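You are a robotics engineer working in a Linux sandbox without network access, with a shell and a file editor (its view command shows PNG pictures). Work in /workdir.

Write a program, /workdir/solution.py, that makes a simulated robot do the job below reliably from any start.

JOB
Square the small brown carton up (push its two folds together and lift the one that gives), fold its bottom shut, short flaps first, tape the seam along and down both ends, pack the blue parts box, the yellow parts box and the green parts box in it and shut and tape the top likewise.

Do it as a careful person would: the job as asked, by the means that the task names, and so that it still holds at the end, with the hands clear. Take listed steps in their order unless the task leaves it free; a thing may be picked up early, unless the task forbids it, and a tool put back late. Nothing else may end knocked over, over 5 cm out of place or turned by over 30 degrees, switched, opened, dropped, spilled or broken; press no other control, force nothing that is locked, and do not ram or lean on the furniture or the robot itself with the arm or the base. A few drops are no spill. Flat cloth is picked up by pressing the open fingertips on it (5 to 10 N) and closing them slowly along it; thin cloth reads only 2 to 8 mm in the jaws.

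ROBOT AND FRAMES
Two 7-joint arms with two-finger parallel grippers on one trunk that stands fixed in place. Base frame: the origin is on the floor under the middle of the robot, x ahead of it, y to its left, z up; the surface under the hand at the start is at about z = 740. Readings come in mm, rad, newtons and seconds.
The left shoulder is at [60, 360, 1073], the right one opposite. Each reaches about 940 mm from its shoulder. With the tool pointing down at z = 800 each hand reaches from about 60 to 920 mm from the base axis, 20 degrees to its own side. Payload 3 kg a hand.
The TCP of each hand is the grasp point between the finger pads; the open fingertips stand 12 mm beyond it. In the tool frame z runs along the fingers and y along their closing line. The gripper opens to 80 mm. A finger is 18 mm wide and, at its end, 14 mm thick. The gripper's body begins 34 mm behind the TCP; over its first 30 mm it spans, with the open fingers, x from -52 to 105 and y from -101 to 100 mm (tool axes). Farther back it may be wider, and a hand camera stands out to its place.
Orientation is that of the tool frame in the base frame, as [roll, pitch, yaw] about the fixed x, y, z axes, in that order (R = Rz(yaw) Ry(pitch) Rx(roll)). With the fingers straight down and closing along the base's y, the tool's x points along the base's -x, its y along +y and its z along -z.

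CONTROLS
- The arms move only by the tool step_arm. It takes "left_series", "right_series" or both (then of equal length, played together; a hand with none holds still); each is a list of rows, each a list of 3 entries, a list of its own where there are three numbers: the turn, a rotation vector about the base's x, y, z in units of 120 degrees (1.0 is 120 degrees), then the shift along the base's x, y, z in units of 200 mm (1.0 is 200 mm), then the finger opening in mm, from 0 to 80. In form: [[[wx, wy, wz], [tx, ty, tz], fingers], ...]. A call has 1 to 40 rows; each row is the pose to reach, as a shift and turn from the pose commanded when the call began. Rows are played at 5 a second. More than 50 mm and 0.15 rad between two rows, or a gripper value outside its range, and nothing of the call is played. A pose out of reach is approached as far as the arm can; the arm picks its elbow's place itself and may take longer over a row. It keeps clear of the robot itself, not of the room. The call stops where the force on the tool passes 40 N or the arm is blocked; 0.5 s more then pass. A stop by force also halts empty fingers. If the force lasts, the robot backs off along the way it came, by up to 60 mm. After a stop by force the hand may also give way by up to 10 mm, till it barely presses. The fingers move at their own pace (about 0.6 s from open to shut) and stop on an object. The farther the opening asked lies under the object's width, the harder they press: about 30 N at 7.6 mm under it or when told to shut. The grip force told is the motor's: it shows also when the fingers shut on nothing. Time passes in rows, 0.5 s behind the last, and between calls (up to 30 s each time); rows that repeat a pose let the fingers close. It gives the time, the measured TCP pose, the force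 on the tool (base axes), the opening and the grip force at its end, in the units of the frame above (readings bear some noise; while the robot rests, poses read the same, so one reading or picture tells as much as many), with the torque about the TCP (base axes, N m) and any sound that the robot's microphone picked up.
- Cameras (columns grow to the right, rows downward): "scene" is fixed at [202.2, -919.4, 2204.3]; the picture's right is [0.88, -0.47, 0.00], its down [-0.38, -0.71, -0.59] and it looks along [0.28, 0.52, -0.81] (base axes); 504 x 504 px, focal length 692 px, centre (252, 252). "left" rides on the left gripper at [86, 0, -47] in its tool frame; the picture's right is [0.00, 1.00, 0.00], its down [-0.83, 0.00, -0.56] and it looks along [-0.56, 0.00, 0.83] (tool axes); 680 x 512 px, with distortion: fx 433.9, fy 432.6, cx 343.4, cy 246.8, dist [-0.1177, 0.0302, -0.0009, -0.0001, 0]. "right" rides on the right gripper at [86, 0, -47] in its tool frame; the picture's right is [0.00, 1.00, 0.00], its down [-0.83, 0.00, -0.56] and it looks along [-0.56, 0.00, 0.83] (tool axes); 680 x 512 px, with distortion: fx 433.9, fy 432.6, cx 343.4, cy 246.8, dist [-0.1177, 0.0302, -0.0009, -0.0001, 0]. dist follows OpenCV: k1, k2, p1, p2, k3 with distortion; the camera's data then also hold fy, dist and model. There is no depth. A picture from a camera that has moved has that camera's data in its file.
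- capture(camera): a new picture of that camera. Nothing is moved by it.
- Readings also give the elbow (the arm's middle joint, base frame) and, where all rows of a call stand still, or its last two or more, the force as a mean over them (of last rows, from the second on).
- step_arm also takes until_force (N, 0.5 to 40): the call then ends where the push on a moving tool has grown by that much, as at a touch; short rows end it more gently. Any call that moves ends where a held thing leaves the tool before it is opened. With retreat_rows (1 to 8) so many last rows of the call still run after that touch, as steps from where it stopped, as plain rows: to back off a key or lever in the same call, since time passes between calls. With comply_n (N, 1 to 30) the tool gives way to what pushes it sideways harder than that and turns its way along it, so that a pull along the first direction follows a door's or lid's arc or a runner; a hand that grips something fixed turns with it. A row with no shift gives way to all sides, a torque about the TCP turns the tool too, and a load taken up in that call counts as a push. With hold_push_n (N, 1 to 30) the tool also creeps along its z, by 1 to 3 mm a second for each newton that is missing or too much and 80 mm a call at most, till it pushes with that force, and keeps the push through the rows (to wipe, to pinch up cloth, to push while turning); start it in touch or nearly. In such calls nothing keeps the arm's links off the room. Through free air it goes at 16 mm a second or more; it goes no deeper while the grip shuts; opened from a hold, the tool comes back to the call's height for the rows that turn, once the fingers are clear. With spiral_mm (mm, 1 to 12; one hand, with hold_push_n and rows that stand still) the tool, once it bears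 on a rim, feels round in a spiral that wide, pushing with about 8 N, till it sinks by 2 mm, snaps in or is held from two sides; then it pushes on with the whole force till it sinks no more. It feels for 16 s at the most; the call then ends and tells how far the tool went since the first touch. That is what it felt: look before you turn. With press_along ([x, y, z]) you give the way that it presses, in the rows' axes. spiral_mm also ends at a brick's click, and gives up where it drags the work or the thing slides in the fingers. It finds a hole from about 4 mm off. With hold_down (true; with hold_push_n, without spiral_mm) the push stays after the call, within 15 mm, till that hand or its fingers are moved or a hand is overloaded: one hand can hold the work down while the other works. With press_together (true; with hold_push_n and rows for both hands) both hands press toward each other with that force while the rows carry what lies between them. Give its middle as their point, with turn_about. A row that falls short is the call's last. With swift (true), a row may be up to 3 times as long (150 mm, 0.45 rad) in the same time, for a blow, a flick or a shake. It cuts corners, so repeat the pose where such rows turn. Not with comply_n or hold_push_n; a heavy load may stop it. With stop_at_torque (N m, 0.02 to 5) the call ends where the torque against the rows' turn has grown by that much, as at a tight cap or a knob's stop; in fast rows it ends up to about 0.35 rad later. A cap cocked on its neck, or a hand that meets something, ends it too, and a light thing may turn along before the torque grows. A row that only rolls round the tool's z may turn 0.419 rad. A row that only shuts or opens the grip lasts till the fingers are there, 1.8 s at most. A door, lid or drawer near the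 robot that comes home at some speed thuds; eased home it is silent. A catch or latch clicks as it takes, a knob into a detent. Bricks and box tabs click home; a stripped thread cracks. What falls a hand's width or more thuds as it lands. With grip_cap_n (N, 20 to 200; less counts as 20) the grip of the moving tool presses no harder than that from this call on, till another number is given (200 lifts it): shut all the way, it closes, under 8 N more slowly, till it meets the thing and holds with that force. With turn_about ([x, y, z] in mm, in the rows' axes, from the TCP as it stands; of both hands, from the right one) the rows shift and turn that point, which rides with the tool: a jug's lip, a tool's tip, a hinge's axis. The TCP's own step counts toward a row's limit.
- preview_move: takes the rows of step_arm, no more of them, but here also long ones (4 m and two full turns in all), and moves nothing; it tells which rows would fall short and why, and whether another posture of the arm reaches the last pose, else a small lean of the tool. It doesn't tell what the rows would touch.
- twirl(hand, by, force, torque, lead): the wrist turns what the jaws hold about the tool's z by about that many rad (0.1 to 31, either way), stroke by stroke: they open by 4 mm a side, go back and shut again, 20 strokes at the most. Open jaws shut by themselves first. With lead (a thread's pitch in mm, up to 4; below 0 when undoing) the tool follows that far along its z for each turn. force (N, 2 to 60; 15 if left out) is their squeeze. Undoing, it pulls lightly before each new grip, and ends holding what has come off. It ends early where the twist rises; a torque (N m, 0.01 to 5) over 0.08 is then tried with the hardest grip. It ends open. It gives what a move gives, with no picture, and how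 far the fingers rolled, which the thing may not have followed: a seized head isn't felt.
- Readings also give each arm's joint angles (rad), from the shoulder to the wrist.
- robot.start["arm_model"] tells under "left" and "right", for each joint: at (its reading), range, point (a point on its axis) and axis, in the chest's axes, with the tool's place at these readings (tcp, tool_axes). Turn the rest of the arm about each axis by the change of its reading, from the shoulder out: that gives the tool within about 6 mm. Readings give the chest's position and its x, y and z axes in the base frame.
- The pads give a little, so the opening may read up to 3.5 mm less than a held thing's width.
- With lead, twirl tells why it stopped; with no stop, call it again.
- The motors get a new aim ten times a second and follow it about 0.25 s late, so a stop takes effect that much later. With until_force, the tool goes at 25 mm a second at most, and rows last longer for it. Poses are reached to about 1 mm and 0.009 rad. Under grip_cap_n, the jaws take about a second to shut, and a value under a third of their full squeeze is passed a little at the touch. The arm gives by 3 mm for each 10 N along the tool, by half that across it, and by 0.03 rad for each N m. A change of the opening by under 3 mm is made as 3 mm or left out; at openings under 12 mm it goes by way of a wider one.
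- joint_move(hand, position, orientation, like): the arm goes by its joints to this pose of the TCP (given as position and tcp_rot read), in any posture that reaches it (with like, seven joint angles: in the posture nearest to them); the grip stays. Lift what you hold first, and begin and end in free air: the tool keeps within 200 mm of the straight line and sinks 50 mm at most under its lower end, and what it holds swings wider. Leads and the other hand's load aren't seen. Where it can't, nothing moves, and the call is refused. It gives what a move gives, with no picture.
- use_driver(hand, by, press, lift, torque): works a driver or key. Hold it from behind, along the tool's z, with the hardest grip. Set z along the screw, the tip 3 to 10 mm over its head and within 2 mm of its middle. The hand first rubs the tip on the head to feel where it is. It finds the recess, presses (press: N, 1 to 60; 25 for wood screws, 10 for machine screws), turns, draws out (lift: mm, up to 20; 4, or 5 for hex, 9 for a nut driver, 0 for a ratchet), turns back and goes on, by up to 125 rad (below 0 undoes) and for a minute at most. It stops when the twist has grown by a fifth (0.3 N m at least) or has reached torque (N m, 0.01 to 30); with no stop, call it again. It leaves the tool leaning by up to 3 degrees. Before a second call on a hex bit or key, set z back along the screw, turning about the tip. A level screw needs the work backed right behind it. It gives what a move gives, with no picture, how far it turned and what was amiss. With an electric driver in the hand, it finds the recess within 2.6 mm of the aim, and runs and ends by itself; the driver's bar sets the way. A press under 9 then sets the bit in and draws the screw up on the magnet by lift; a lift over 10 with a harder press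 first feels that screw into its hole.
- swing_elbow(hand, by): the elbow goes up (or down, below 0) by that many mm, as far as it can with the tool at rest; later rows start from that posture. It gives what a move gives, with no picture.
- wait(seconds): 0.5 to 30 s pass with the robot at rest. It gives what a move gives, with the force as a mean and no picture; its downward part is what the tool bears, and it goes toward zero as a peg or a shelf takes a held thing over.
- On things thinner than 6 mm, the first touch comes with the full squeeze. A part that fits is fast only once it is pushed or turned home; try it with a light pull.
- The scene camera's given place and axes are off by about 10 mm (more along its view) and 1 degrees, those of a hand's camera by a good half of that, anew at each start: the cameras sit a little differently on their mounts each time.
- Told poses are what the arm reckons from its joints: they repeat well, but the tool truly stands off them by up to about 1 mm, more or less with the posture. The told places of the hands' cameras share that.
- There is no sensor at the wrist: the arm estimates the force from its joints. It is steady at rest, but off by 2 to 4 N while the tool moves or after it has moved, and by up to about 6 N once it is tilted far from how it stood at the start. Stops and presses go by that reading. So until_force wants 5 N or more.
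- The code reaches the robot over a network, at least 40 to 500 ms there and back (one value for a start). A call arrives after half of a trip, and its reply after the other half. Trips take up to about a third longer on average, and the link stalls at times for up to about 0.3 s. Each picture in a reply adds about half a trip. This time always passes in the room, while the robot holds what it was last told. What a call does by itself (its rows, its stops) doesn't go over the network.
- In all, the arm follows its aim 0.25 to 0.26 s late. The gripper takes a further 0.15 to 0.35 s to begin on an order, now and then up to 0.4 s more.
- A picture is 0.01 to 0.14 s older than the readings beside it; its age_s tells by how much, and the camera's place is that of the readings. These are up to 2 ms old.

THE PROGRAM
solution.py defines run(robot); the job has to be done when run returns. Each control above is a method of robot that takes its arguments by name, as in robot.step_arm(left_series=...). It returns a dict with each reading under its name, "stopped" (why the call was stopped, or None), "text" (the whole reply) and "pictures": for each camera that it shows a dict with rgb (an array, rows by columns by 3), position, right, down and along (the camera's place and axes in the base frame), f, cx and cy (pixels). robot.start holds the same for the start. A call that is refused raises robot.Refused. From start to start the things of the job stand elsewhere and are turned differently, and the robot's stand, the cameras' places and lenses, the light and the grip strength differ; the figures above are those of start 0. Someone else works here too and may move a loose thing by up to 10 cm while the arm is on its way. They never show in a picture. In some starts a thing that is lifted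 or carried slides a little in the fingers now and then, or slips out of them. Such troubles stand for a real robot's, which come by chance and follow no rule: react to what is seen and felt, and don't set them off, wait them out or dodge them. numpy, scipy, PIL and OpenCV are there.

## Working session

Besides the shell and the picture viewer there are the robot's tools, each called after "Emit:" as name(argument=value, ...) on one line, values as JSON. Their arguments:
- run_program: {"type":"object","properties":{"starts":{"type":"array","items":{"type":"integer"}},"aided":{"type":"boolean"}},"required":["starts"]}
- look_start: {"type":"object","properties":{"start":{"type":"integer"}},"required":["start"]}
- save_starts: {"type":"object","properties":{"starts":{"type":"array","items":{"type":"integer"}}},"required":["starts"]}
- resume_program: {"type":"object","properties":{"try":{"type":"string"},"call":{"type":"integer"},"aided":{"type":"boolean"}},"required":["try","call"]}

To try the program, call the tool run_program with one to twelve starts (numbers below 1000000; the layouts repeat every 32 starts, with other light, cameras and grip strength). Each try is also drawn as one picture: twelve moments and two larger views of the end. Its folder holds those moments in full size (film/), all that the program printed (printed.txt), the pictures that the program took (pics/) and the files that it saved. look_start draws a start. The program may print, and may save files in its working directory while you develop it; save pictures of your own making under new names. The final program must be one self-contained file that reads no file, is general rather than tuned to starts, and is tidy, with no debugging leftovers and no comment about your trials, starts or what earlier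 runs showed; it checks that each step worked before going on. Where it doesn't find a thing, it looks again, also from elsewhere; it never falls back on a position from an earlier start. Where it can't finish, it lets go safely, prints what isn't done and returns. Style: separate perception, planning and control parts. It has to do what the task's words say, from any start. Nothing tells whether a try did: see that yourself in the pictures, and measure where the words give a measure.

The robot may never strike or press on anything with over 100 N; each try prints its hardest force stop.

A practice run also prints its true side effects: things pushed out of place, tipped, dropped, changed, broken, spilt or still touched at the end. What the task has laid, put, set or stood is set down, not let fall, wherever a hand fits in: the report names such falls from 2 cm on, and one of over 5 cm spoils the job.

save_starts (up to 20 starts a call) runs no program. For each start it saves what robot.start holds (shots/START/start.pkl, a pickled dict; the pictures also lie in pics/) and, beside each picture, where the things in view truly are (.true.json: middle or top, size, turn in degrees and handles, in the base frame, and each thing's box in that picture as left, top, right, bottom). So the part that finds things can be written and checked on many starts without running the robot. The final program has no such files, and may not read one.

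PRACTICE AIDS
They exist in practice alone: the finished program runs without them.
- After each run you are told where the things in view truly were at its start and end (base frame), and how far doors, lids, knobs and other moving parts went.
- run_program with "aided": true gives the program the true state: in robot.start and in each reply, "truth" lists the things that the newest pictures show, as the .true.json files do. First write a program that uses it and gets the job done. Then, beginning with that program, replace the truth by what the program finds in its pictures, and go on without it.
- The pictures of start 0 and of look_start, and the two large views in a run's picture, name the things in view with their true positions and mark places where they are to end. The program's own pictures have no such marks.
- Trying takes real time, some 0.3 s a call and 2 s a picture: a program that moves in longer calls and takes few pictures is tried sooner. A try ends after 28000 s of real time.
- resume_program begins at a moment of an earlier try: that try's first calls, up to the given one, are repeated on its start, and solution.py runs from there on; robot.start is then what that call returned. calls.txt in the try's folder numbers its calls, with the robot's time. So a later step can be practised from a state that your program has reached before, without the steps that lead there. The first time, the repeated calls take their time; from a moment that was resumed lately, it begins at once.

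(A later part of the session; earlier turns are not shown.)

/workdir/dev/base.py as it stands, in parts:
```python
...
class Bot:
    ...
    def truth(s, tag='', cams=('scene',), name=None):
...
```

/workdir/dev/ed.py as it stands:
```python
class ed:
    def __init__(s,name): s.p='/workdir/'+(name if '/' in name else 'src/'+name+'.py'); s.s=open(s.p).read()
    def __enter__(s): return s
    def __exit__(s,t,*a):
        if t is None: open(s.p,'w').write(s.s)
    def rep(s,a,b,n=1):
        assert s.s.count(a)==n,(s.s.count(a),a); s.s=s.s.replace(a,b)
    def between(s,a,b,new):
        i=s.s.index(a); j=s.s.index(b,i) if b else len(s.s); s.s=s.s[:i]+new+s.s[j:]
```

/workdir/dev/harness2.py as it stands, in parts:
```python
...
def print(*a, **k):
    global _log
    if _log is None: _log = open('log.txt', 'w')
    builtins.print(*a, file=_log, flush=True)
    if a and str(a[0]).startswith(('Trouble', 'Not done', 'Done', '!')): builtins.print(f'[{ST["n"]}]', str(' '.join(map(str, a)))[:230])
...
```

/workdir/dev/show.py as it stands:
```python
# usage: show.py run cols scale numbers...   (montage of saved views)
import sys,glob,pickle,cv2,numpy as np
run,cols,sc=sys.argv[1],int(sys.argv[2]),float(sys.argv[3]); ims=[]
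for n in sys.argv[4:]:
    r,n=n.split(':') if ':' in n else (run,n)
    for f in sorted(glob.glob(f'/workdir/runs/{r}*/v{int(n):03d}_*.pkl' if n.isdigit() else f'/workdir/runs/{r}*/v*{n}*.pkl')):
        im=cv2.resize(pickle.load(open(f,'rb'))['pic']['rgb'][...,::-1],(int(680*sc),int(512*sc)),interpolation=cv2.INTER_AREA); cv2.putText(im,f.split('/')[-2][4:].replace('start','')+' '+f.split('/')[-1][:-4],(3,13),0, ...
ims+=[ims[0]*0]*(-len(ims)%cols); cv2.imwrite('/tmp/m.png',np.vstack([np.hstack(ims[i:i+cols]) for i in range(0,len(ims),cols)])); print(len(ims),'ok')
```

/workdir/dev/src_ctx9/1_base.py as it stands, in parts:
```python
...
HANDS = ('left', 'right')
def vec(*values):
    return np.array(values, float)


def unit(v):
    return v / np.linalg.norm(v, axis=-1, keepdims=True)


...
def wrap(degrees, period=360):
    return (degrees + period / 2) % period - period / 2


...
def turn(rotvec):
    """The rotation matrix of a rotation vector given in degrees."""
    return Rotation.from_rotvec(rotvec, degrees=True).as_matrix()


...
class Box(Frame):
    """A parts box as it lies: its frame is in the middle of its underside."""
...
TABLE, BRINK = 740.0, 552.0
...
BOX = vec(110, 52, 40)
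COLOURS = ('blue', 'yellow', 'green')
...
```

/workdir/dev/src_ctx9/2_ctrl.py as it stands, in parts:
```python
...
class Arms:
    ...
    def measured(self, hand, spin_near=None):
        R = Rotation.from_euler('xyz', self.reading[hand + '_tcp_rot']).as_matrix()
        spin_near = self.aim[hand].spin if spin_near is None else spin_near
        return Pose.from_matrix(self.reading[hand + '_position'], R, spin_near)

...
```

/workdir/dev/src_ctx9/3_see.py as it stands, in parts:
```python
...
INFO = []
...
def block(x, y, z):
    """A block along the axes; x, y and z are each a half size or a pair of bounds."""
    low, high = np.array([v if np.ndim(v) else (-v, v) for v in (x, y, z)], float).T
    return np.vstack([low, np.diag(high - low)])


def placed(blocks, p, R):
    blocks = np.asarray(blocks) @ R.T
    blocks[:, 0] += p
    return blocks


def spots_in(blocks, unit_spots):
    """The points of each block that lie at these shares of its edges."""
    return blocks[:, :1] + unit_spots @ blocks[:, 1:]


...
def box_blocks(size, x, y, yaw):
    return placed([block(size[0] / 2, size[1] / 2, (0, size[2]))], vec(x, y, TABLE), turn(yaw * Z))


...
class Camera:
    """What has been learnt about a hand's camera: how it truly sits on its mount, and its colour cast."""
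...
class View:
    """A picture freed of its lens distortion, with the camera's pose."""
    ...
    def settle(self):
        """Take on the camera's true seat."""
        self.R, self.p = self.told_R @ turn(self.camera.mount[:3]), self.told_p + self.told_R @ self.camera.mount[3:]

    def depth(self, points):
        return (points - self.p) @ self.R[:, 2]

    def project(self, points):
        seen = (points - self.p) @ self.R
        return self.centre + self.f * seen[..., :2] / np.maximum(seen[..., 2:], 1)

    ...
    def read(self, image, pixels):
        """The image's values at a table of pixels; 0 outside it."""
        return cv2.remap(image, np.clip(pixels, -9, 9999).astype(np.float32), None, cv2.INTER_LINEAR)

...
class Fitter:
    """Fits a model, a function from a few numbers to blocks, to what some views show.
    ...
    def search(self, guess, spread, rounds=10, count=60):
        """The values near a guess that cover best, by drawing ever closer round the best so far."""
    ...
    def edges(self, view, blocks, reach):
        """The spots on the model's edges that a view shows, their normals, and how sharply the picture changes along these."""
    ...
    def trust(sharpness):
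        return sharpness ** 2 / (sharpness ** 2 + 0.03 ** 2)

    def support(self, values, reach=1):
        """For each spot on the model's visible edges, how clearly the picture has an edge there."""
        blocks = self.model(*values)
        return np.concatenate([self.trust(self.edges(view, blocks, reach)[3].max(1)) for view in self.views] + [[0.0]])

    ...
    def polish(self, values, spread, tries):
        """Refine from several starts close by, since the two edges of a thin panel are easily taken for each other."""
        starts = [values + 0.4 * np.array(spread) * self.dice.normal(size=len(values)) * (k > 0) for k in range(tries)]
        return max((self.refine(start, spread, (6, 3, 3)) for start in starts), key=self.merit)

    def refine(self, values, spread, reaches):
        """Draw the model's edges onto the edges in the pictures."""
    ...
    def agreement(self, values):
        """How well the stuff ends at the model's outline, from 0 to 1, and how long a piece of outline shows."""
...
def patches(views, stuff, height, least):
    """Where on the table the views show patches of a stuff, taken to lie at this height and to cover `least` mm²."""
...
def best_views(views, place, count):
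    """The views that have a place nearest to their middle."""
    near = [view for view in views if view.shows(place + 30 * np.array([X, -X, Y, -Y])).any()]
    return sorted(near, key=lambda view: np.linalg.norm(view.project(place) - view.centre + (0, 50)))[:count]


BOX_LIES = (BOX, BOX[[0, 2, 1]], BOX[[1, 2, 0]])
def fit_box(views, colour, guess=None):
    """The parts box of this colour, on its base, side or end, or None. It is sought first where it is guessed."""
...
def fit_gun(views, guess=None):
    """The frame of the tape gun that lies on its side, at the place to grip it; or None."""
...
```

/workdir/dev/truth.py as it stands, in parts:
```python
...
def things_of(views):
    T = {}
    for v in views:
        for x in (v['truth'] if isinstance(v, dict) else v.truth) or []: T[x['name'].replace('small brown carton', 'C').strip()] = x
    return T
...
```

View /tmp/m.png

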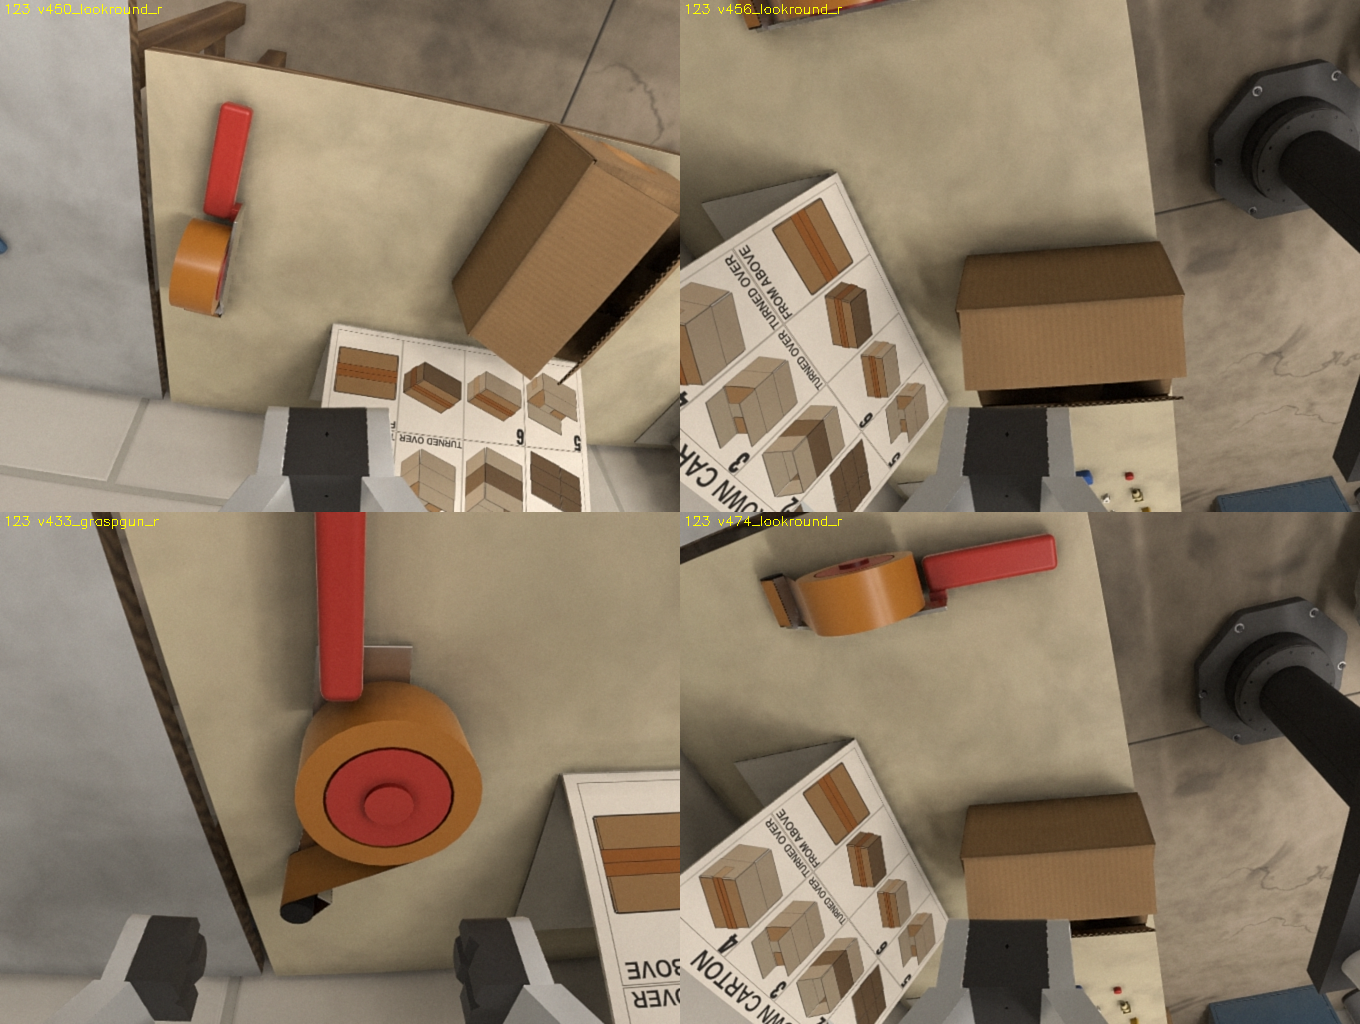

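```bash
cd /workdir; sed -n 1,40p runs/070_start115/log.txt | cut -c1-220; python3 dev/show.py 070_start115 3 0.7 $(ls runs/070_start115/v0{2,3}*.pkl | xargs -n1 basename | cut -c2-4 | head -6 | sed 's/^0*//')
```

```text
== look_round @0 t=0
CALIB True [(array([-0.1, -0.2,  0.5,  3.4,  1.4, -1.4]), [0.05999999865889549, 0.1599999964237213]), (array([ 0.1, -0.3, -0.1,  5.6,  5.3, 11.6]), [0.11999999731779099, 0.17000000178813934])] 9.6s
    [18] CARTON look_round [ 730.7 -300.6  740. ] -0.2 op1.8 [0. 0. 0. 0.] err[ 0.7 -0.6 -0.2 -0.2] [0. 0. 0. 0.] (8, 0.74, 6195, 0.35) (35, 1.0, 5925, 0.73) 8.3s 
    [18] GUN [ 716.5 -742.9  769. ] 4.6 err [-2.3  0.4 -0.4] (0.97, 831) 0.9s
    [18] BOX blue [655.6 -40.9 740. ] 93 40 err [ 0.6  0.1 -0.5]  (0.92, 1218, 0.98) 3.5s 
    [18] BOX yellow [730.5 -60.  740. ] 87 40 err [ 0.5  0.  -0.1]  (0.9, 1074, 0.99) 1.9s 
    [18] BOX green [839.6 -95.2 740. ] -59 40 err [ 0.6 -0.2 -0.9]  (0.89, 1117, 0.98) 1.1s 
== square_up @20 t=35
  PLAN [('green', 'drag', 'left', [836.0, 42.0], -59), ('blue', 'drag', 'left', [632.0, 54.0], 93), ('yellow', 'lift', 'right', [716.0, 54.0], 90)] 18.4s
    [22] BOX green [840.4 -95.6 740. ] -59 40 err [ 1.4 -0.6 -0.6]  (1.0, 343, 0.92) 0.1s 
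    [24] BOX green [840.3 -95.  740. ] -59 40 err [ 1.3  0.  -0.6]  (0.99, 213, 0.94) 0.1s 
  [25] drag_box:1885 | l lag[-0.3 -0.4  4.9] F[-0.5  2.   6.2] g0.0   
  [26] drag_box:1886 | l lag[-0.4 -2.3  5. ] F[ 0.8 -2.1  6.3] g0.0   
    [28] BOX green [835.4  42.6 740. ] -58 40 err [ 1.4 -0.4 -0.4]  (1.0, 330, 0.96) 0.1s 
    [30] BOX blue [741.3 193.5 740. ] 91 40 err [ 86.3 234.5  -3. ] BAD (0.68, 453, 0.98) (0.68, 453, 0.98) (0.89, 147, 0.88) 0.3s 
  PLAN [('blue', 'drag', 'left', [620.0, 18.0], 91), ('yellow', 'lift', 'right', [704.0, 54.0], 90)] 1.9s
    [32] BOX blue None err None  (0.22, 456, 0.25) (0.35, 439, 0.42) (0.37, 304, 0.46) (0.21, 192, 0.28) 0.2s ([655.0, -41.0, 760.0], 0)
    [34] BOX blue None err None  (0.23, 382, 0.26) (0.63, 291, 0.93) 10 more 0.9s ([655.0, -41.0, 760.0], 0)
Trouble in square_up: the blue parts box is not where it was.
== look_round @36 t=73
    [54] CARTON look_round [ 730.8 -300.3  740. ] -0.2 op1.7 [ 0. -0.  0. -0.] err[ 0.8 -0.3 -0.2 -0.3] [ 0. -0.  0. -0.] (8, 1.0, 6093, 0.73) 1.7s 
    [54] GUN [ 717.5 -743.2  769. ] 4.6 err [-1.3 -0.1 -0.4] (0.97, 936) 0.3s
    [54] BOX blue [655.8 -41.  740. ] 93 40 err [ 0.8 -0.  -0.5]  (0.25, 997, 0.57) (0.93, 1042, 0.98) 0.5s 
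    [54] BOX yellow [730.4 -59.9 740. ] 87 40 err [ 0.4  0.1 -0.1]  (0.91, 916, 0.99) 0.2s 
    [54] BOX green [835.1  42.  740. ] -58 40 err [ 1.1 -1.   0.4]  (1.0, 1021, 0.98) 0.2s 
== square_up @57 t=102
  PLAN [('blue', 'drag', 'left', [632.0, 54.0], 93), ('yellow', 'lift', 'right', [716.0, 54.0], 90)] 2.9s
    [59] BOX blue [655.8 -41.1 740. ] 94 40 err [ 0.8 -0.1  0.4]  (0.68, 445, 0.98) (0.68, 445, 0.98) (0.86, 334, 0.76) (0.49, 156, 0.64) 0.4s 
    [61] BOX blue [655.5 -40.7 740. ] 95 40 err [0.5 0.3 0.7]  (0.65, 249, 0.95) (0.62, 253, 0.92) (0.6, 258, 0.75) 0.2s 
  [62] drag_box:1885 | l lag[ 1.  -0.4  4.9] F[-0.4  0.2  6. ] g0.0   
  [63] drag_box:1886 | l lag[ 1.5 -1.4  4.9] F[ 0.5 -3.4  6.4] g0.0   
    [65] BOX blue [634.4  48.4 740. ] 94 40 err [0.4 0.4 0.7]  (0.73, 462, 0.98) (0.73, 462, 0.98) 7 more 0.7s 
    [68] BOX yellow [729.9 -62.  740. ] 87 40 err [-0.1 -2.  -0.4]  (0.98, 277, 0.9) 0.1s 
    [70] BOX yellow [727.  -85.9 740. ] 87 52 err [ -3.  -25.9  -0.2] BAD (0.71, 366, 0.65) (0.85, 264, 0.65) (0.86, 235, 0.87) 0.2s 
  PLAN [('yellow', 'lift', 'right', [716.0, 54.0], 90)] 0.7s
    [72] BOX yellow [730.1 -60.  740. ] 87 40 err [0.1 0.  0. ]  (0.46, 267, 0.68) (1.0, 358, 0.97) 0.1s 
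  PLAN [('yellow', 'lift', 'right', [716.0, 54.0], 90)] 0.7s
    [74] BOX yellow [729.4 -60.6 740. ] 87 40 err [-0.6 -0.6 -0.1]  (0.99, 280, 0.97) 0.1s 
    [76] BOX yellow [726.6 -85.5 740. ] 87 52 err [ -3.4 -25.5  -0.5] BAD (0.69, 370, 0.69) (0.9, 270, 0.59) (0.86, 238, 0.84) 0.2s 
  PLAN [('yellow', 'lift', 'right', [716.0, 54.0], 90)] 0.5s
6 ok
```

View /tmp/m.png

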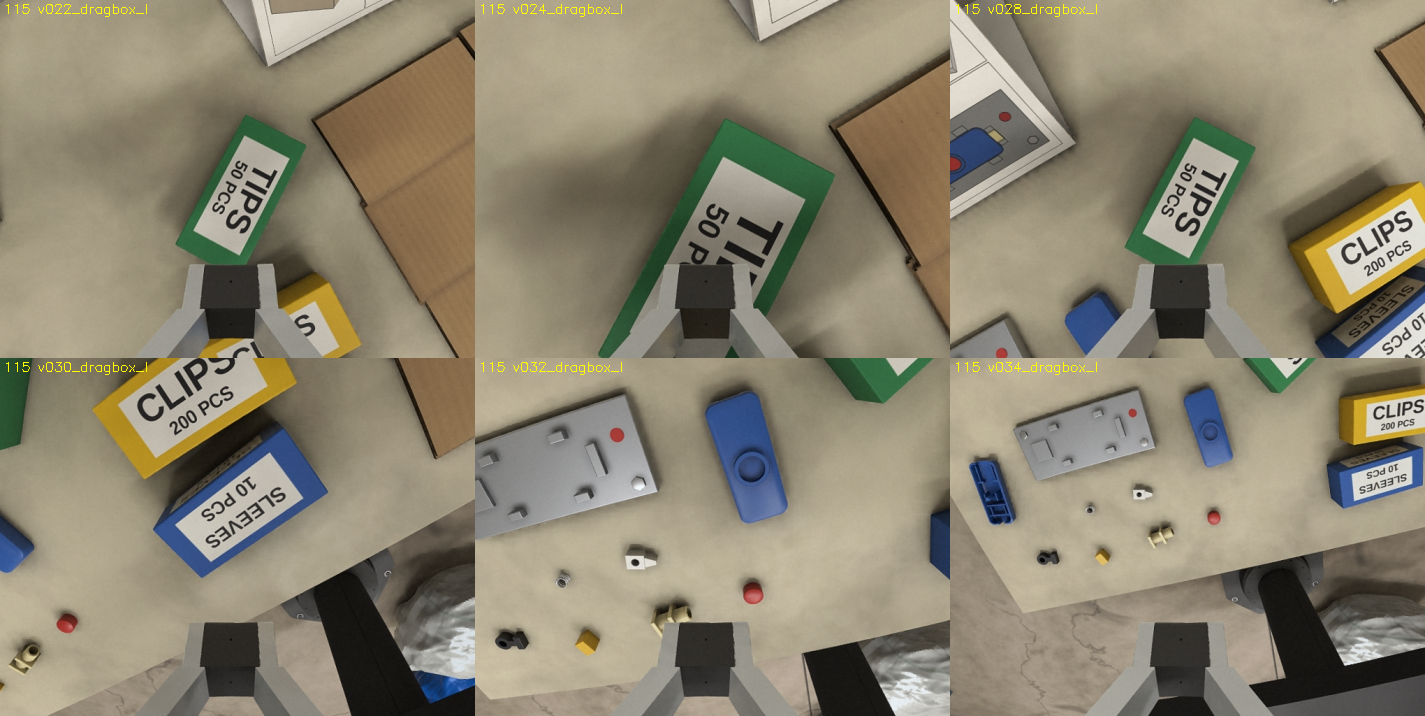

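```bash
cd /workdir; sed -n 41,62p runs/070_start115/log.txt | cut -c1-200; grep -H -E "BOX.*(BAD|None)" runs/06[1-7]*/log.txt runs/070*/log.txt | cut -c6-200 | sed 's/log.txt:   //' | head -50; python3 dev/show.py 070_start115 2 0.8 70 61 76 65
```

```text
    [78] BOX yellow [729.8 -59.8 740. ] 87 40 err [-0.2  0.2 -0.1]  (0.53, 276, 0.56) (0.99, 322, 0.97) 0.1s 
  PLAN [('yellow', 'lift', 'right', [716.0, 54.0], 90)] 0.6s
    [80] BOX yellow [729.5 -62.1 740. ] 87 40 err [-0.5 -2.1 -0.5]  (0.91, 276, 0.87) 0.2s 
    [82] BOX yellow [730.4 -59.8 740. ] 87 40 err [ 0.4  0.2 -0.3]  (0.7, 355, 0.69) (0.93, 262, 0.69) (0.84, 237, 0.6) 0.1s 
    [84] inhand pick yello c[ 7.6 -0.2 12.2]  tilt 0 g50.7 z772
    [85] inhand lift_box yello c[ 7.6  0.1 12.2]  tilt 0 g50.7 z789
    [86] inhand set_box yello c[ 7.7 -0.3 12.1]  tilt 0 g50.7 z772
! moved yellow [730. -60. 760.] -> [716.  54. 760.] tilt 0 in liftbox
    [89] BOX yellow [715.7  52.3 740. ] 90 40 err [-0.3 -1.7  0.5]  (0.98, 256, 0.93) 0.1s 
    [93] CARTON see_carton [ 730.6 -300.4  740. ] 0.1 op1.7 [ 0. -0.  0. -0.] err[ 0.6 -0.4  0.1 -0.3] [ 0. -0.  0. -0.] (8, 1.0, 2100, 0.73) 0.6s 
    [95] STAYS slide_carton True (1.0, 997) off [ 0.6 -0.4]
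  [97] slide_carton:1500 | r lag[ 0.7 -0.1  5.3] F[-3.2 -1.3  8.9] g79.8   
  [98] slide_carton:1501 | r lag[2.8 0.3 5.5] F[ 1.4 -0.3  9.4] g79.8   
    [101] CARTON see_carton [ 634.2 -299.5  740. ] -0.2 op1.7 [ 0.  0.  0. -0.] err[ 0.2 -0.5 -0.2 -0.3] [-0.  0.  0. -0.] (8, 0.92, 2520, 0.7) 0.6s 
    [105] CARTON see_carton [ 634.3 -298.   740. ] -0.4 op1.7 [-0. -0.  0.  0.] err[ 0.3  1.  -0.4 -0.3] [-0. -0. nan  0.] (8, 0.99, 1750, 0.82) 1.0s 
    [108] STAYS push_folds True (0.63, 1190) off [0.3 1. ]
  [111] push_folds:1516 | l lag[ 2.2  6.6 -0.4] F[-1.5 17.5  3.4] g12.0 | r lag[-1.  -8.6  1.8] F[  0.1 -19.1   1.1] g30.3   
  [112] push_folds:1518 | l lag[0.9 1.  0.5] F[-1.3  4.1  1.9] g12.0 | r lag[ 0.5 -0.   3.3] F[-0.8 -3.2  6.2] g30.3   
    [114] CARTON see_carton [ 634.8 -296.2  740. ] 0.5 op90.0 [ 2.  0. -1. -1.] err[ 1.8 -0.2 -0.5  0. ] [ 1.  0. -1. -1.] (8, 0.9, 864, 0.82) 0.5s 
  [116] prop:1528 | l lag[-2.4 -0.3 -0. ] F[-4.1  5.  -0.3] g0.0   
    [121] CARTON see_carton [ 636.9 -281.9  740. ] -0.9 op84.7 [ 1. 42. -4.  1.] err[ 1.9 -0.8  0.1  0.1] [ 3. -2. -3.  1.] (8, 0.96, 3062, 0.79) 1.2s 
== stand_up @121 t=221
061_start57/ [229] BOX yellow None err None  (0.15, 316, 0.26) (0.35, 240, 0.43) (0.44, 172, 0.52) 0.2s ([617.0, 67.0, 760.0], 0)
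061_start57/ [287] BOX green None err None  (0.98, 90, 0.97) (0.98, 90, 0.97) (0.69, 169, 0.87) (0.49, 139, 0.88) 0.3s ([676.0, -193.0, 764.0], 0)
061_start57/ [307] BOX green None err None  (0.0, 1015, 0.03) (0.85, 27, 0.75) 10 more 2.5s ([676.0, -193.0, 764.0], 0)
061_start57/ [325] BOX green None err None  (0.0, 952, 0.04) (0.88, 10, 0.64) 9 more 2.2s ([676.0, -193.0, 764.0], 0)
061_start57/ [364] BOX green None err None  (0.6, 144, 0.75) (0.87, 13, 0.75) 10 more 2.4s ([676.0, -193.0, 764.0], 0)
061_start57/ [382] BOX green None err None  (0.86, 31, 0.76) (0.67, 3, 0.64) 9 more 2.2s ([676.0, -193.0, 764.0], 0)
061_start57/ [400] BOX green None err None  (0.7, 105, 0.86) (0.91, 19, 0.87) 9 more 2.1s ([676.0, -193.0, 764.0], 0)
061_start57/ [421] BOX green None err None  (0.58, 157, 0.74) (0.83, 13, 0.75) 10 more 2.4s ([676.0, -193.0, 764.0], 0)
061_start57/ [439] BOX green None err None  (0.88, 61, 0.74) (0.83, 7, 0.64) 9 more 2.2s ([676.0, -193.0, 764.0], 0)
062_start35/ [23] BOX yellow None err None  (0.12, 216, 0.32) (0.68, 217, 0.89) (0.7, 219, 0.79) 0.4s ([767.0, 88.0, 760.0], 0)
062_start69/ [23] BOX blue None err None  (0.08, 274, 0.17) (0.3, 120, 0.71) (0.7, 88, 0.54) 0.2s ([635.0, 148.0, 760.0], 0)
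063_start35/ [242] BOX yellow None err None  (0.83, 306, 0.66) (0.58, 235, 0.41) (0.68, 246, 0.34) 0.2s ([715.0, 42.0, 760.0], 0)
063_start85/ [215] BOX green [747.7 100.5 740. ] 85 40 err [-1.3 -4.5  0.3] BAD (0.16, 208, 0.27) (0.98, 129, 0.75) 0.1s 
067_start103/ [232] BOX green None err None  (0.0, 253, 0.02) 0.1s ([882.0, -18.0, 760.0], 0)
067_start103/ [242] BOX green None err None  (0.0, 258, 0.03) 0.1s ([884.0, -19.0, 760.0], 0)
067_start103/ [252] BOX green None err None  (0.0, 255, 0.03) 0.1s ([888.0, -23.0, 760.0], 0)
067_start103/ [262] BOX green None err None  (0.0, 258, 0.03) 0.1s ([890.0, -24.0, 760.0], 0)
067_start115/ [42] BOX yellow None err None  (0.33, 328, 0.2) (0.77, 136, 0.68) (0.76, 105, 0.68) 0.2s ([803.0, -110.0, 760.0], 0)
070_start107/ [208] BOX blue None err None  (0.84, 336, 0.66) (0.43, 277, 0.36) (0.86, 252, 0.4) 0.4s ([654.0, 125.0, 760.0], 0)
070_start107/ [236] BOX yellow None err None  (0.57, 249, 0.89) (0.59, 243, 0.71) (0.53, 268, 0.69) 0.3s ([827.0, 99.0, 760.0], 0)
070_start107/ [249] BOX yellow None err None  (0.81, 345, 0.64) (0.88, 265, 0.69) (0.72, 282, 0.69) 0.5s ([618.0, 162.0, 760.0], 0)
070_start107/ [274] BOX green None err None  (0.8, 331, 0.66) (0.46, 274, 0.48) (0.74, 279, 0.61) 0.2s ([654.0, 29.0, 760.0], 0)
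070_start115/ [30] BOX blue [741.3 193.5 740. ] 91 40 err [ 86.3 234.5  -3. ] BAD (0.68, 453, 0.98) (0.68, 453, 0.98) (0.89, 147, 0.88) 0.3s 
070_start115/ [32] BOX blue None err None  (0.22, 456, 0.25) (0.35, 439, 0.42) (0.37, 304, 0.46) (0.21, 192, 0.28) 0.2s ([655.0, -41.0, 760.0], 0)
070_start115/ [34] BOX blue None err None  (0.23, 382, 0.26) (0.63, 291, 0.93) 10 more 0.9s ([655.0, -41.0, 760.0], 0)
070_start115/ [70] BOX yellow [727.  -85.9 740. ] 87 52 err [ -3.  -25.9  -0.2] BAD (0.71, 366, 0.65) (0.85, 264, 0.65) (0.86, 235, 0.87) 0.2s 
070_start115/ [76] BOX yellow [726.6 -85.5 740. ] 87 52 err [ -3.4 -25.5  -0.5] BAD (0.69, 370, 0.69) (0.9, 270, 0.59) (0.86, 238, 0.84) 0.2s 
070_start115/ [253] BOX blue None err None  (0.83, 312, 0.71) (0.81, 253, 0.68) (0.84, 232, 0.54) 0.2s ([634.0, 48.0, 760.0], 0)
070_start115/ [313] BOX green [689.8 -31.2 740. ] 121 52 err [ 11.8 -23.2  -1. ] BAD (0.59, 369, 0.6) (0.88, 270, 0.63) (0.85, 237, 0.83) 0.7s 
070_start115/ [321] BOX green None err None  (0.77, 360, 0.63) (0.92, 241, 0.65) (0.85, 225, 0.49) 1.6s ([678.0, -8.0, 760.0], 0)
070_start120/ [205] BOX blue [668.5 136.  740. ] -1 52 err [28.5 -0.   0.1] BAD (0.93, 297, 0.71) (0.39, 196, 0.4) (0.82, 265, 0.86) 1.2s 
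070_start120/ [213] BOX blue [668.9 136.5 740. ] -1 52 err [28.9  0.5  0.1] BAD (0.91, 297, 0.7) (0.5, 228, 0.35) (0.8, 271, 0.87) 0.3s 
070_start120/ [221] BOX blue [668.6 136.2 740. ] -1 52 err [28.6  0.2  0.1] BAD (0.93, 289, 0.72) (0.43, 207, 0.45) (0.81, 270, 0.86) 0.2s 
070_start120/ [229] BOX blue [668.6 136.8 740. ] -1 52 err [28.6  0.8  0.1] BAD (0.92, 292, 0.7) (0.42, 207, 0.45) (0.81, 267, 0.87) 0.2s 
070_start120/ [237] BOX blue [669.5 136.  740. ] -1 52 err [29.5  0.  -0.1] BAD (0.91, 297, 0.68) (0.42, 214, 0.44) (0.8, 271, 0.86) 0.3s 
070_start120/ [282] BOX yellow [633.5 121.9 740. ] 90 52 err [  1.5 -27.1  -0.1] BAD (0.72, 289, 0.65) (0.76, 286, 0.68) (0.84, 264, 0.87) 0.3s 
070_start120/ [288] BOX yellow [633.8 121.6 740. ] 90 52 err [  1.8 -27.4  -0.1] BAD (0.91, 294, 0.75) (0.91, 294, 0.75) (0.82, 265, 0.87) 1.1s 
070_start120/ [330] BOX green [657.  -20.8 740. ] 30 52 err [-23.  -14.8   0.2] BAD (0.86, 295, 0.64) (0.56, 229, 0.49) (0.85, 265, 0.87) 0.3s 
070_start120/ [338] BOX green [656.7 -20.  740. ] 30 52 err [-23.3 -14.    0.3] BAD (0.84, 301, 0.68) (0.55, 228, 0.43) (0.86, 265, 0.87) 0.9s 
070_start120/ [346] BOX green [656.8 -20.3 740. ] 30 52 err [-23.2 -14.3   0.2] BAD (0.78, 294, 0.61) (0.5, 219, 0.59) (0.84, 267, 0.87) 0.3s 
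070_start120/ [354] BOX green [656.7 -20.3 740. ] 30 52 err [-23.3 -14.3   0.2] BAD (0.87, 304, 0.69) (0.55, 226, 0.49) (0.85, 265, 0.87) 0.3s 
070_start120/ [362] BOX green [656.6 -20.2 740. ] 30 52 err [-23.4 -14.2   0.3] BAD (0.94, 303, 0.69) (0.54, 225, 0.48) (0.84, 268, 0.87) 0.5s 
070_start120/ [370] BOX green [657.1 -20.  740. ] 30 52 err [-22.9 -14.    0.3] BAD (0.92, 297, 0.63) (0.61, 226, 0.42) (0.85, 264, 0.87) 0.7s 
070_start120/ [378] BOX green [656.8 -20.3 740. ] 30 52 err [-23.2 -14.3   0.2] BAD (0.89, 298, 0.71) (0.56, 225, 0.46) (0.85, 267, 0.87) 0.3s 
070_start120/ [386] BOX green [657.  -20.5 740. ] 30 52 err [-23.  -14.5   0.3] BAD (0.91, 303, 0.7) (0.57, 228, 0.49) (0.85, 265, 0.87) 0.3s 
070_start120/ [394] BOX green [656.2 -20.7 740. ] 30 52 err [-23.8 -14.7   0.3] BAD (0.83, 303, 0.62) (0.49, 223, 0.48) (0.85, 264, 0.87) 0.4s 
4 ok
```

View /tmp/m.png

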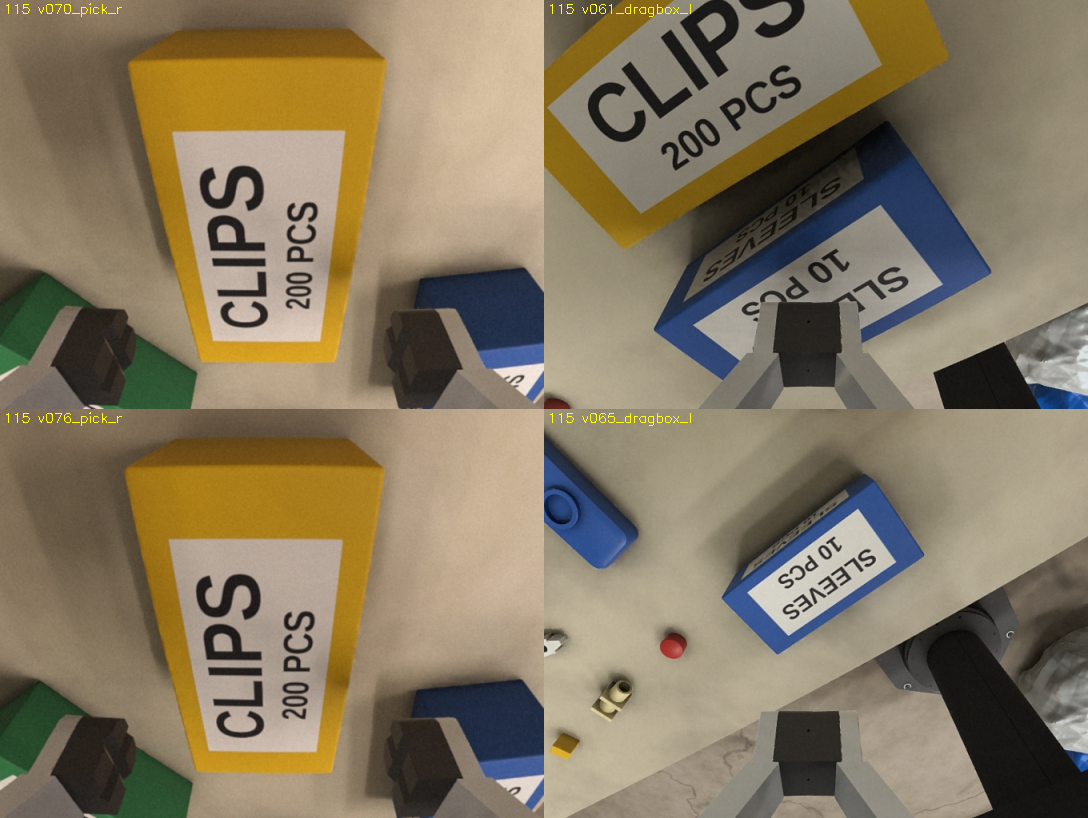

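```bash
cd /workdir; grep -H CALIB runs/070*/log.txt | sed 's/array//g; s/\([0-9]\.[0-9][0-9]\)[0-9]*/\1/g' | cut -c6-200; cat > dev/load.py <<'E'
import sys,glob,pickle,os; sys.path.insert(0,'/workdir/dev')
for f in ('1_base','2_ctrl','3_see','4_plan'): exec(compile(open(f'/workdir/src/{f}.py').read(),f,'exec'))
exec(open('/workdir/dev/truth.py').read())
def load(run, pat='v*'):
    return [(os.path.basename(f)[:-4], pickle.load(open(f,'rb'))) for f in sorted(glob.glob(f'/workdir/runs/{run}/{pat}.pkl'))]
def cameras(run):
    st=pickle.load(open(f'/workdir/runs/{run}/state.pkl','rb')); e=st[max(st)]['eyes']['cameras']; C={}
    for h in HANDS: C[h]=Camera(); C[h].__dict__.update(e[h][2])
    return C
def view(d,C): return View(d['pic'],C[d['cam']],d['way'])
E
cat > /tmp/t.py <<'E'
exec(open('/workdir/dev/load.py').read())
for run in sys.argv[1:]:
  C=cameras(run)
  for hand in HANDS:
    D=[(n,d) for n,d in load(run,f'v*_{hand[0]}') if any(t in n for t in ('pick','dragbox','liftbox'))][:14]
    items=[]
    for n,d in D:
        v=view(d,C); T=things_of([d]); tcp=np.array(d['reading'][hand+'_position'])
        c=min((k for k in T if 'parts box' in k),key=lambda k:np.linalg.norm(np.array(T[k]['centre'])-tcp),default=None)
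        if c and T[c]['tilt']==0: items.append((v,box_blocks(BOX,*T[c]['centre'][:2],T[c]['yaw'])))
    if not items: continue
    cam=C[hand]; m0=cam.mount.copy(); F=Fitter.__new__(Fitter)
    def setm(m):
        cam.mount=m
        for v,_ in items: v.settle()
    m=m0.copy()
    for reach in (20,12,6,3,3):
        M=[]
        for v,b in items:
            idx,px,nm,sh=F.edges(v,b,reach); best=(F.trust(sh)*np.exp(-(np.arange(-reach,reach+1)/reach/1.5)**2)*sh**.3).argmax(1)
            M.append((v,spots_in(b,F.EDGE_SPOTS).reshape(-1,3)[idx],nm,(px*nm).sum(1)+best-reach))
        def res(m):
            setm(m); return np.concatenate([((v.project(P)*nm).sum(1)-g)/(1+0.6*v.f/v.depth(P)) for v,P,nm,g in M]+[(m-m0)[:3]*10])
        m=least_squares(res,m,loss='cauchy').x
    print(run,hand,len(items),m0,'->',m,'d',m-m0,np.median(np.abs(res(m))).round(2))
E
python3 /tmp/t.py 070_start{115,120,107,103,110,72,77,123}
```

```text
070_start103/log.txt:CALIB True [(([0. , 0.5, 0.2, 1.7, 0.9, 2.8]), [0.10, 0.23]), (([-0.3, -0.5, -0.3,  4.2, -1.8, -5.7]), [0.10, 0.23])] 18.6s
070_start107/log.txt:CALIB True [(([ 0.6, -0.3,  0.3,  3. ,  2.6,  8.2]), [0.07, 0.20]), (([ 0.6, -0.6,  0.2,  1.5,  0.6,  7.5]), [0.07, 0.20])] 11.1s
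070_start110/log.txt:CALIB True [(([-0.6, -0.2,  0.2,  5.2, -0.1,  3. ]), [0.07, 0.15]), (([ 0.3, -0.5, -0.1, -0.9,  1. , -1.9]), [0.07, 0.15])] 16.7s
070_start115/log.txt:CALIB True [(([-0.1, -0.2,  0.5,  3.4,  1.4, -1.4]), [0.05, 0.15]), (([ 0.1, -0.3, -0.1,  5.6,  5.3, 11.6]), [0.11, 0.17])] 9.6s
070_start120/log.txt:CALIB True [(([-0. , -0.2, -0. , -3.7,  0.3,  7.6]), [0.00, 0.15]), (([ 0.5,  0.2, -0.7, -1.3, -0.6, 18. ]), [0.10, 0.18])] 12.0s
070_start123/log.txt:CALIB True [(([ 0.9,  0. , -0. ,  1.6, -6. ,  4.6]), [0.07, 0.17]), (([-0.1, -0.3, -0.2,  3. , -3.3, -1.9]), [0.10, 0.20])] 16.4s
070_start72/log.txt:CALIB True [(([-0.4, -0.3,  0.5, -3.2,  0.1, -0.1]), [0.07, 0.20]), (([-0.7,  0.8,  0.4,  2.1, -4.5, -2. ]), [0.09, 0.18])] 17.9s
070_start77/log.txt:CALIB True [(([-0.3, -0.2, -0.4,  1.5, -2.6,  6. ]), [0.10, 0.17]), (([-0.1, -0.4,  0.1,  4.5, -2. , -3.9]), [0.10, 0.18])] 7.6s
070_start115 left 13 [-0.1 -0.2  0.5  3.4  1.4 -1.4] -> [-0.3 -0.2  0.5  3.7  2.  -3.2] d [-0.2 -0.1 -0.   0.3  0.6 -1.9] 0.02
070_start115 right 14 [ 0.1 -0.3 -0.1  5.6  5.3 11.6] -> [ 0.  -0.2  0.   4.9  6.5  8.7] d [-0.1  0.1  0.1 -0.7  1.2 -2.9] 0.02
070_start120 left 14 [-0.  -0.2 -0.  -3.7  0.3  7.6] -> [-0.3  0.1 -0.1 -4.7  0.1  7.6] d [-0.2  0.2 -0.1 -1.  -0.1 -0. ] 0.03
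070_start120 right 14 [ 0.5  0.2 -0.7 -1.3 -0.6 18. ] -> [ 0.4  0.3 -0.7 -0.9  0.6 16.2] d [-0.1  0.1  0.   0.4  1.2 -1.8] 0.23
070_start107 left 10 [ 0.6 -0.3  0.3  3.   2.6  8.2] -> [ 0.5  0.2 -0.2  1.   2.8  4.2] d [-0.1  0.4 -0.5 -1.9  0.3 -4.1] 0.37
070_start107 right 9 [ 0.6 -0.6  0.2  1.5  0.6  7.5] -> [ 0.6 -0.6  0.   1.2  1.7  4.8] d [-0.   0.  -0.2 -0.3  1.2 -2.7] 0.25
070_start103 left 12 [0.  0.5 0.2 1.7 0.9 2.8] -> [-0.1  0.7  0.1  1.1  0.8  0.1] d [-0.1  0.2 -0.1 -0.6 -0.1 -2.7] 0.29
070_start103 right 6 [-0.3 -0.5 -0.3  4.2 -1.8 -5.7] -> [-0.3 -0.5 -0.2  3.2 -1.  -8.3] d [-0.  -0.   0.  -1.   0.9 -2.6] 0.01
070_start110 left 12 [-0.6 -0.2  0.2  5.2 -0.1  3. ] -> [-0.6 -0.  -0.1  4.4 -0.6  2. ] d [-0.   0.2 -0.3 -0.8 -0.6 -1. ] 0.01
070_start110 right 6 [ 0.3 -0.5 -0.1 -0.9  1.  -1.9] -> [ 0.2 -0.4 -0.1 -1.3  2.1 -3.1] d [-0.   0.1 -0.  -0.3  1.1 -1.1] 0.27
070_start72 left 8 [-0.4 -0.3  0.5 -3.2  0.1 -0.1] -> [-0.4 -0.3  0.4 -3.9  0.7 -1.7] d [-0.   0.  -0.2 -0.7  0.7 -1.6] 0.3
070_start72 right 6 [-0.7  0.8  0.4  2.1 -4.5 -2. ] -> [-0.8  0.8  0.4  1.5 -3.1 -3.8] d [-0.   0.   0.  -0.6  1.4 -1.8] 0.01
070_start77 left 12 [-0.3 -0.2 -0.4  1.5 -2.6  6. ] -> [-0.6 -0.5 -0.5  2.7 -2.5  4.8] d [-0.3 -0.3 -0.1  1.2  0.1 -1.2] 0.29
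070_start77 right 11 [-0.1 -0.4  0.1  4.5 -2.  -3.9] -> [-0.1 -0.4  0.4  5.3 -1.4 -5.8] d [-0.  -0.   0.2  0.8  0.6 -1.9] 0.12
070_start123 left 10 [ 0.9  0.  -0.   1.6 -6.   4.6] -> [ 0.6  0.1  0.   1.6 -7.2  3.4] d [-0.3  0.   0.1 -0.1 -1.2 -1.3] 0.28
070_start123 right 6 [-0.1 -0.3 -0.2  3.  -3.3 -1.9] -> [-0.1 -0.2  0.1  2.4 -2.1 -2.6] d [ 0.   0.1  0.3 -0.6  1.2 -0.6] 0.31
```

```bash
cd /workdir; cat > /tmp/e.py <<'E'
import sys; sys.path.insert(0,'/workdir/dev')
from ed import ed
with ed('3_see') as f:
    f.rep("""def box_blocks(size, x, y, yaw):
    return placed([block(size[0] / 2, size[1] / 2, (0, size[2]))], vec(x, y, TABLE), turn(yaw * Z))""","""def box_blocks(size, x, y, yaw, lift=0.0):
    return placed([block(size[0] / 2, size[1] / 2, (0, size[2]))], vec(x, y, TABLE + lift), turn(yaw * Z))""")
    f.between("def fit_box(views","def fit_gun(",'''def box_near(views, colour, guess, yaw_known=True):
    """How well the parts box of this colour fits near a guess, and the box as it fits best, or None.

    Its height is left a little free, since a close view shows up the least error of the camera's place.
    """
    top, stuffs = vec(*guess.p[:2], TABLE + guess.size[2]), [colour, *(set(COLOURS) - {colour}), 'card']
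    fitter = Fitter(lambda *values: box_blocks(guess.size, *values), best_views(views, top, 4), stuffs, top, 1.5)
    if not fitter.views:
        return 0, None
    rough = [fitter.search((*top[:2], guess.yaw, 0), (5, 5, 4, 0), 6, 30)] if yaw_known else [
        fitter.search((*top[:2], yaw, 0), (14, 14, 20, 0), 7, 30) for yaw in (0, 60, 120)]
    values = fitter.polish(fitter.refine(max(rough, key=fitter.cover), (4, 4, 3, 1), (12,)), (4, 4, 3, 1), 2)
    (share, length), support = fitter.agreement(values), fitter.support(values, 2).mean()
    INFO.append((round(float(share), 2), int(length), round(float(support), 2), round(float(values[3]), 1)))
    if length < 90 or share < 0.5 or share + 2 * support < 2.35 or abs(values[3]) > 6:
        return 0, None
    return share + 2 * support - 0.02 * abs(values[3]), Box((*values[:2], TABLE), values[2], guess.size)


def find_box(views, colour):
    """The parts box of this colour wherever several views show it, on its base, side or end; or None."""
    found = [(0, None)]
    for size in BOX_LIES:
        found += [box_near(views, colour, Box(place, 0, size), False) for place in patches(views, colour, TABLE + 0.75 * size[2], 700)]
        if max(score for score, _ in found) > 2.65:
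            break
    return max(found, key=lambda entry: entry[0])[1]


''')
E
python3 /tmp/e.py
cat > dev/test_box.py <<'E'
exec(open('/workdir/dev/load.py').read())
import re
mode=sys.argv[1]; rng=np.random.default_rng(0); rows=[]
for run in sys.argv[2:]:
    run=os.path.basename(run); C=cameras(run); log=open(f'/workdir/runs/{run}/log.txt').read()
    if mode=='survey':
        D=load(run,'v*lookround*')[:12]; V=[view(d,C) for _,d in D]; T=things_of([d for _,d in D])
        for c in COLOURS:
            x=T.get(c+' parts box'); t=time.time(); b=find_box(V,c); i=sorted(INFO,key=lambda e:-e[0]-2*e[2])[:4]; INFO.clear()
            if x: print(run,c,b and np.r_[b.p[:2]-x['centre'][:2],wrap(b.yaw-x['yaw'],180),b.size[2]],*i,f'{time.time()-t:.1f}')
        continue
    for n,d in load(run):
        m=re.search(rf'\[{int(n[1:4])}\] BOX (\w+)',log)
        if not m or 'lookround' in n: continue
        c=m[1]; x=things_of([d]).get(c+' parts box')
        if not x or x['tilt'] or x['centre'][2]>761: continue
        v=view(d,C); true=Box((*x['centre'][:2],TABLE),x['yaw'],BOX)
        off=rng.normal(0,2.5,2) if mode=='near' else rng.uniform(40,100)*unit(rng.normal(size=2))
        s,b=box_near([v],c,Box(true.p+np.r_[off,0],true.yaw+rng.normal(0,2),BOX)); i=INFO[:]; INFO.clear()
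        e=b and np.r_[b.p[:2]-true.p[:2],wrap(b.yaw-true.yaw,180)]
        if mode=='near':
            if b is None or np.abs(e).max()>2.8 or s<2.45: print(run,n,c,e,*i,f'{np.linalg.norm(v.p-true.p):.0f}')
            if b: rows.append([*np.abs(e),s])
        elif b and np.abs(e).max()>4: print(run,n,c,e,off,*i)
if rows: print(len(rows),np.percentile(rows,[5,50,95,100],axis=0).round(2).tolist())
E
export OMP_NUM_THREADS=1; R=$(ls -d runs/070* runs/067* runs/063*); (python3 dev/test_box.py near $R > /tmp/a.txt 2>&1 & python3 dev/test_box.py far $R > /tmp/b.txt 2>&1; wait); cat /tmp/a.txt | tail -50; echo; cat /tmp/b.txt | tail -30
```

```text
067_start103 v232_dragbox_l green None 344
067_start103 v234_dragbox_l green None (0.76, 304, 0.97, -6.1) 485
067_start103 v242_dragbox_l green None 345
067_start103 v244_dragbox_l green None (0.76, 304, 0.97, -6.3) 485
067_start103 v252_dragbox_l green None 348
067_start103 v254_dragbox_l green [ 2.8 -0.  -0. ] (0.76, 304, 0.97, -5.9) 487
067_start103 v262_dragbox_l green None 350
067_start103 v264_dragbox_l green None (0.76, 303, 0.97, -6.3) 488
070_start107 v202_liftbox_l blue [ 3.   0.7 -0.5] (0.99, 297, 0.97, -3.6) 217
070_start115 v032_dragbox_l blue None 349
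070_start115 v034_dragbox_l blue None (0.65, 285, 0.97, -7.1) 476
426 [[0.07, 0.08, 0.03, 2.66], [0.62, 0.56, 0.26, 2.88], [1.82, 1.56, 0.61, 2.92], [3.03, 2.25, 1.15, 2.93]]

063_start85 v262_pick_r green [-31.8 -18.8  -0.2] [-53.5   6.8] (0.83, 202, 0.78, -1.3)
```

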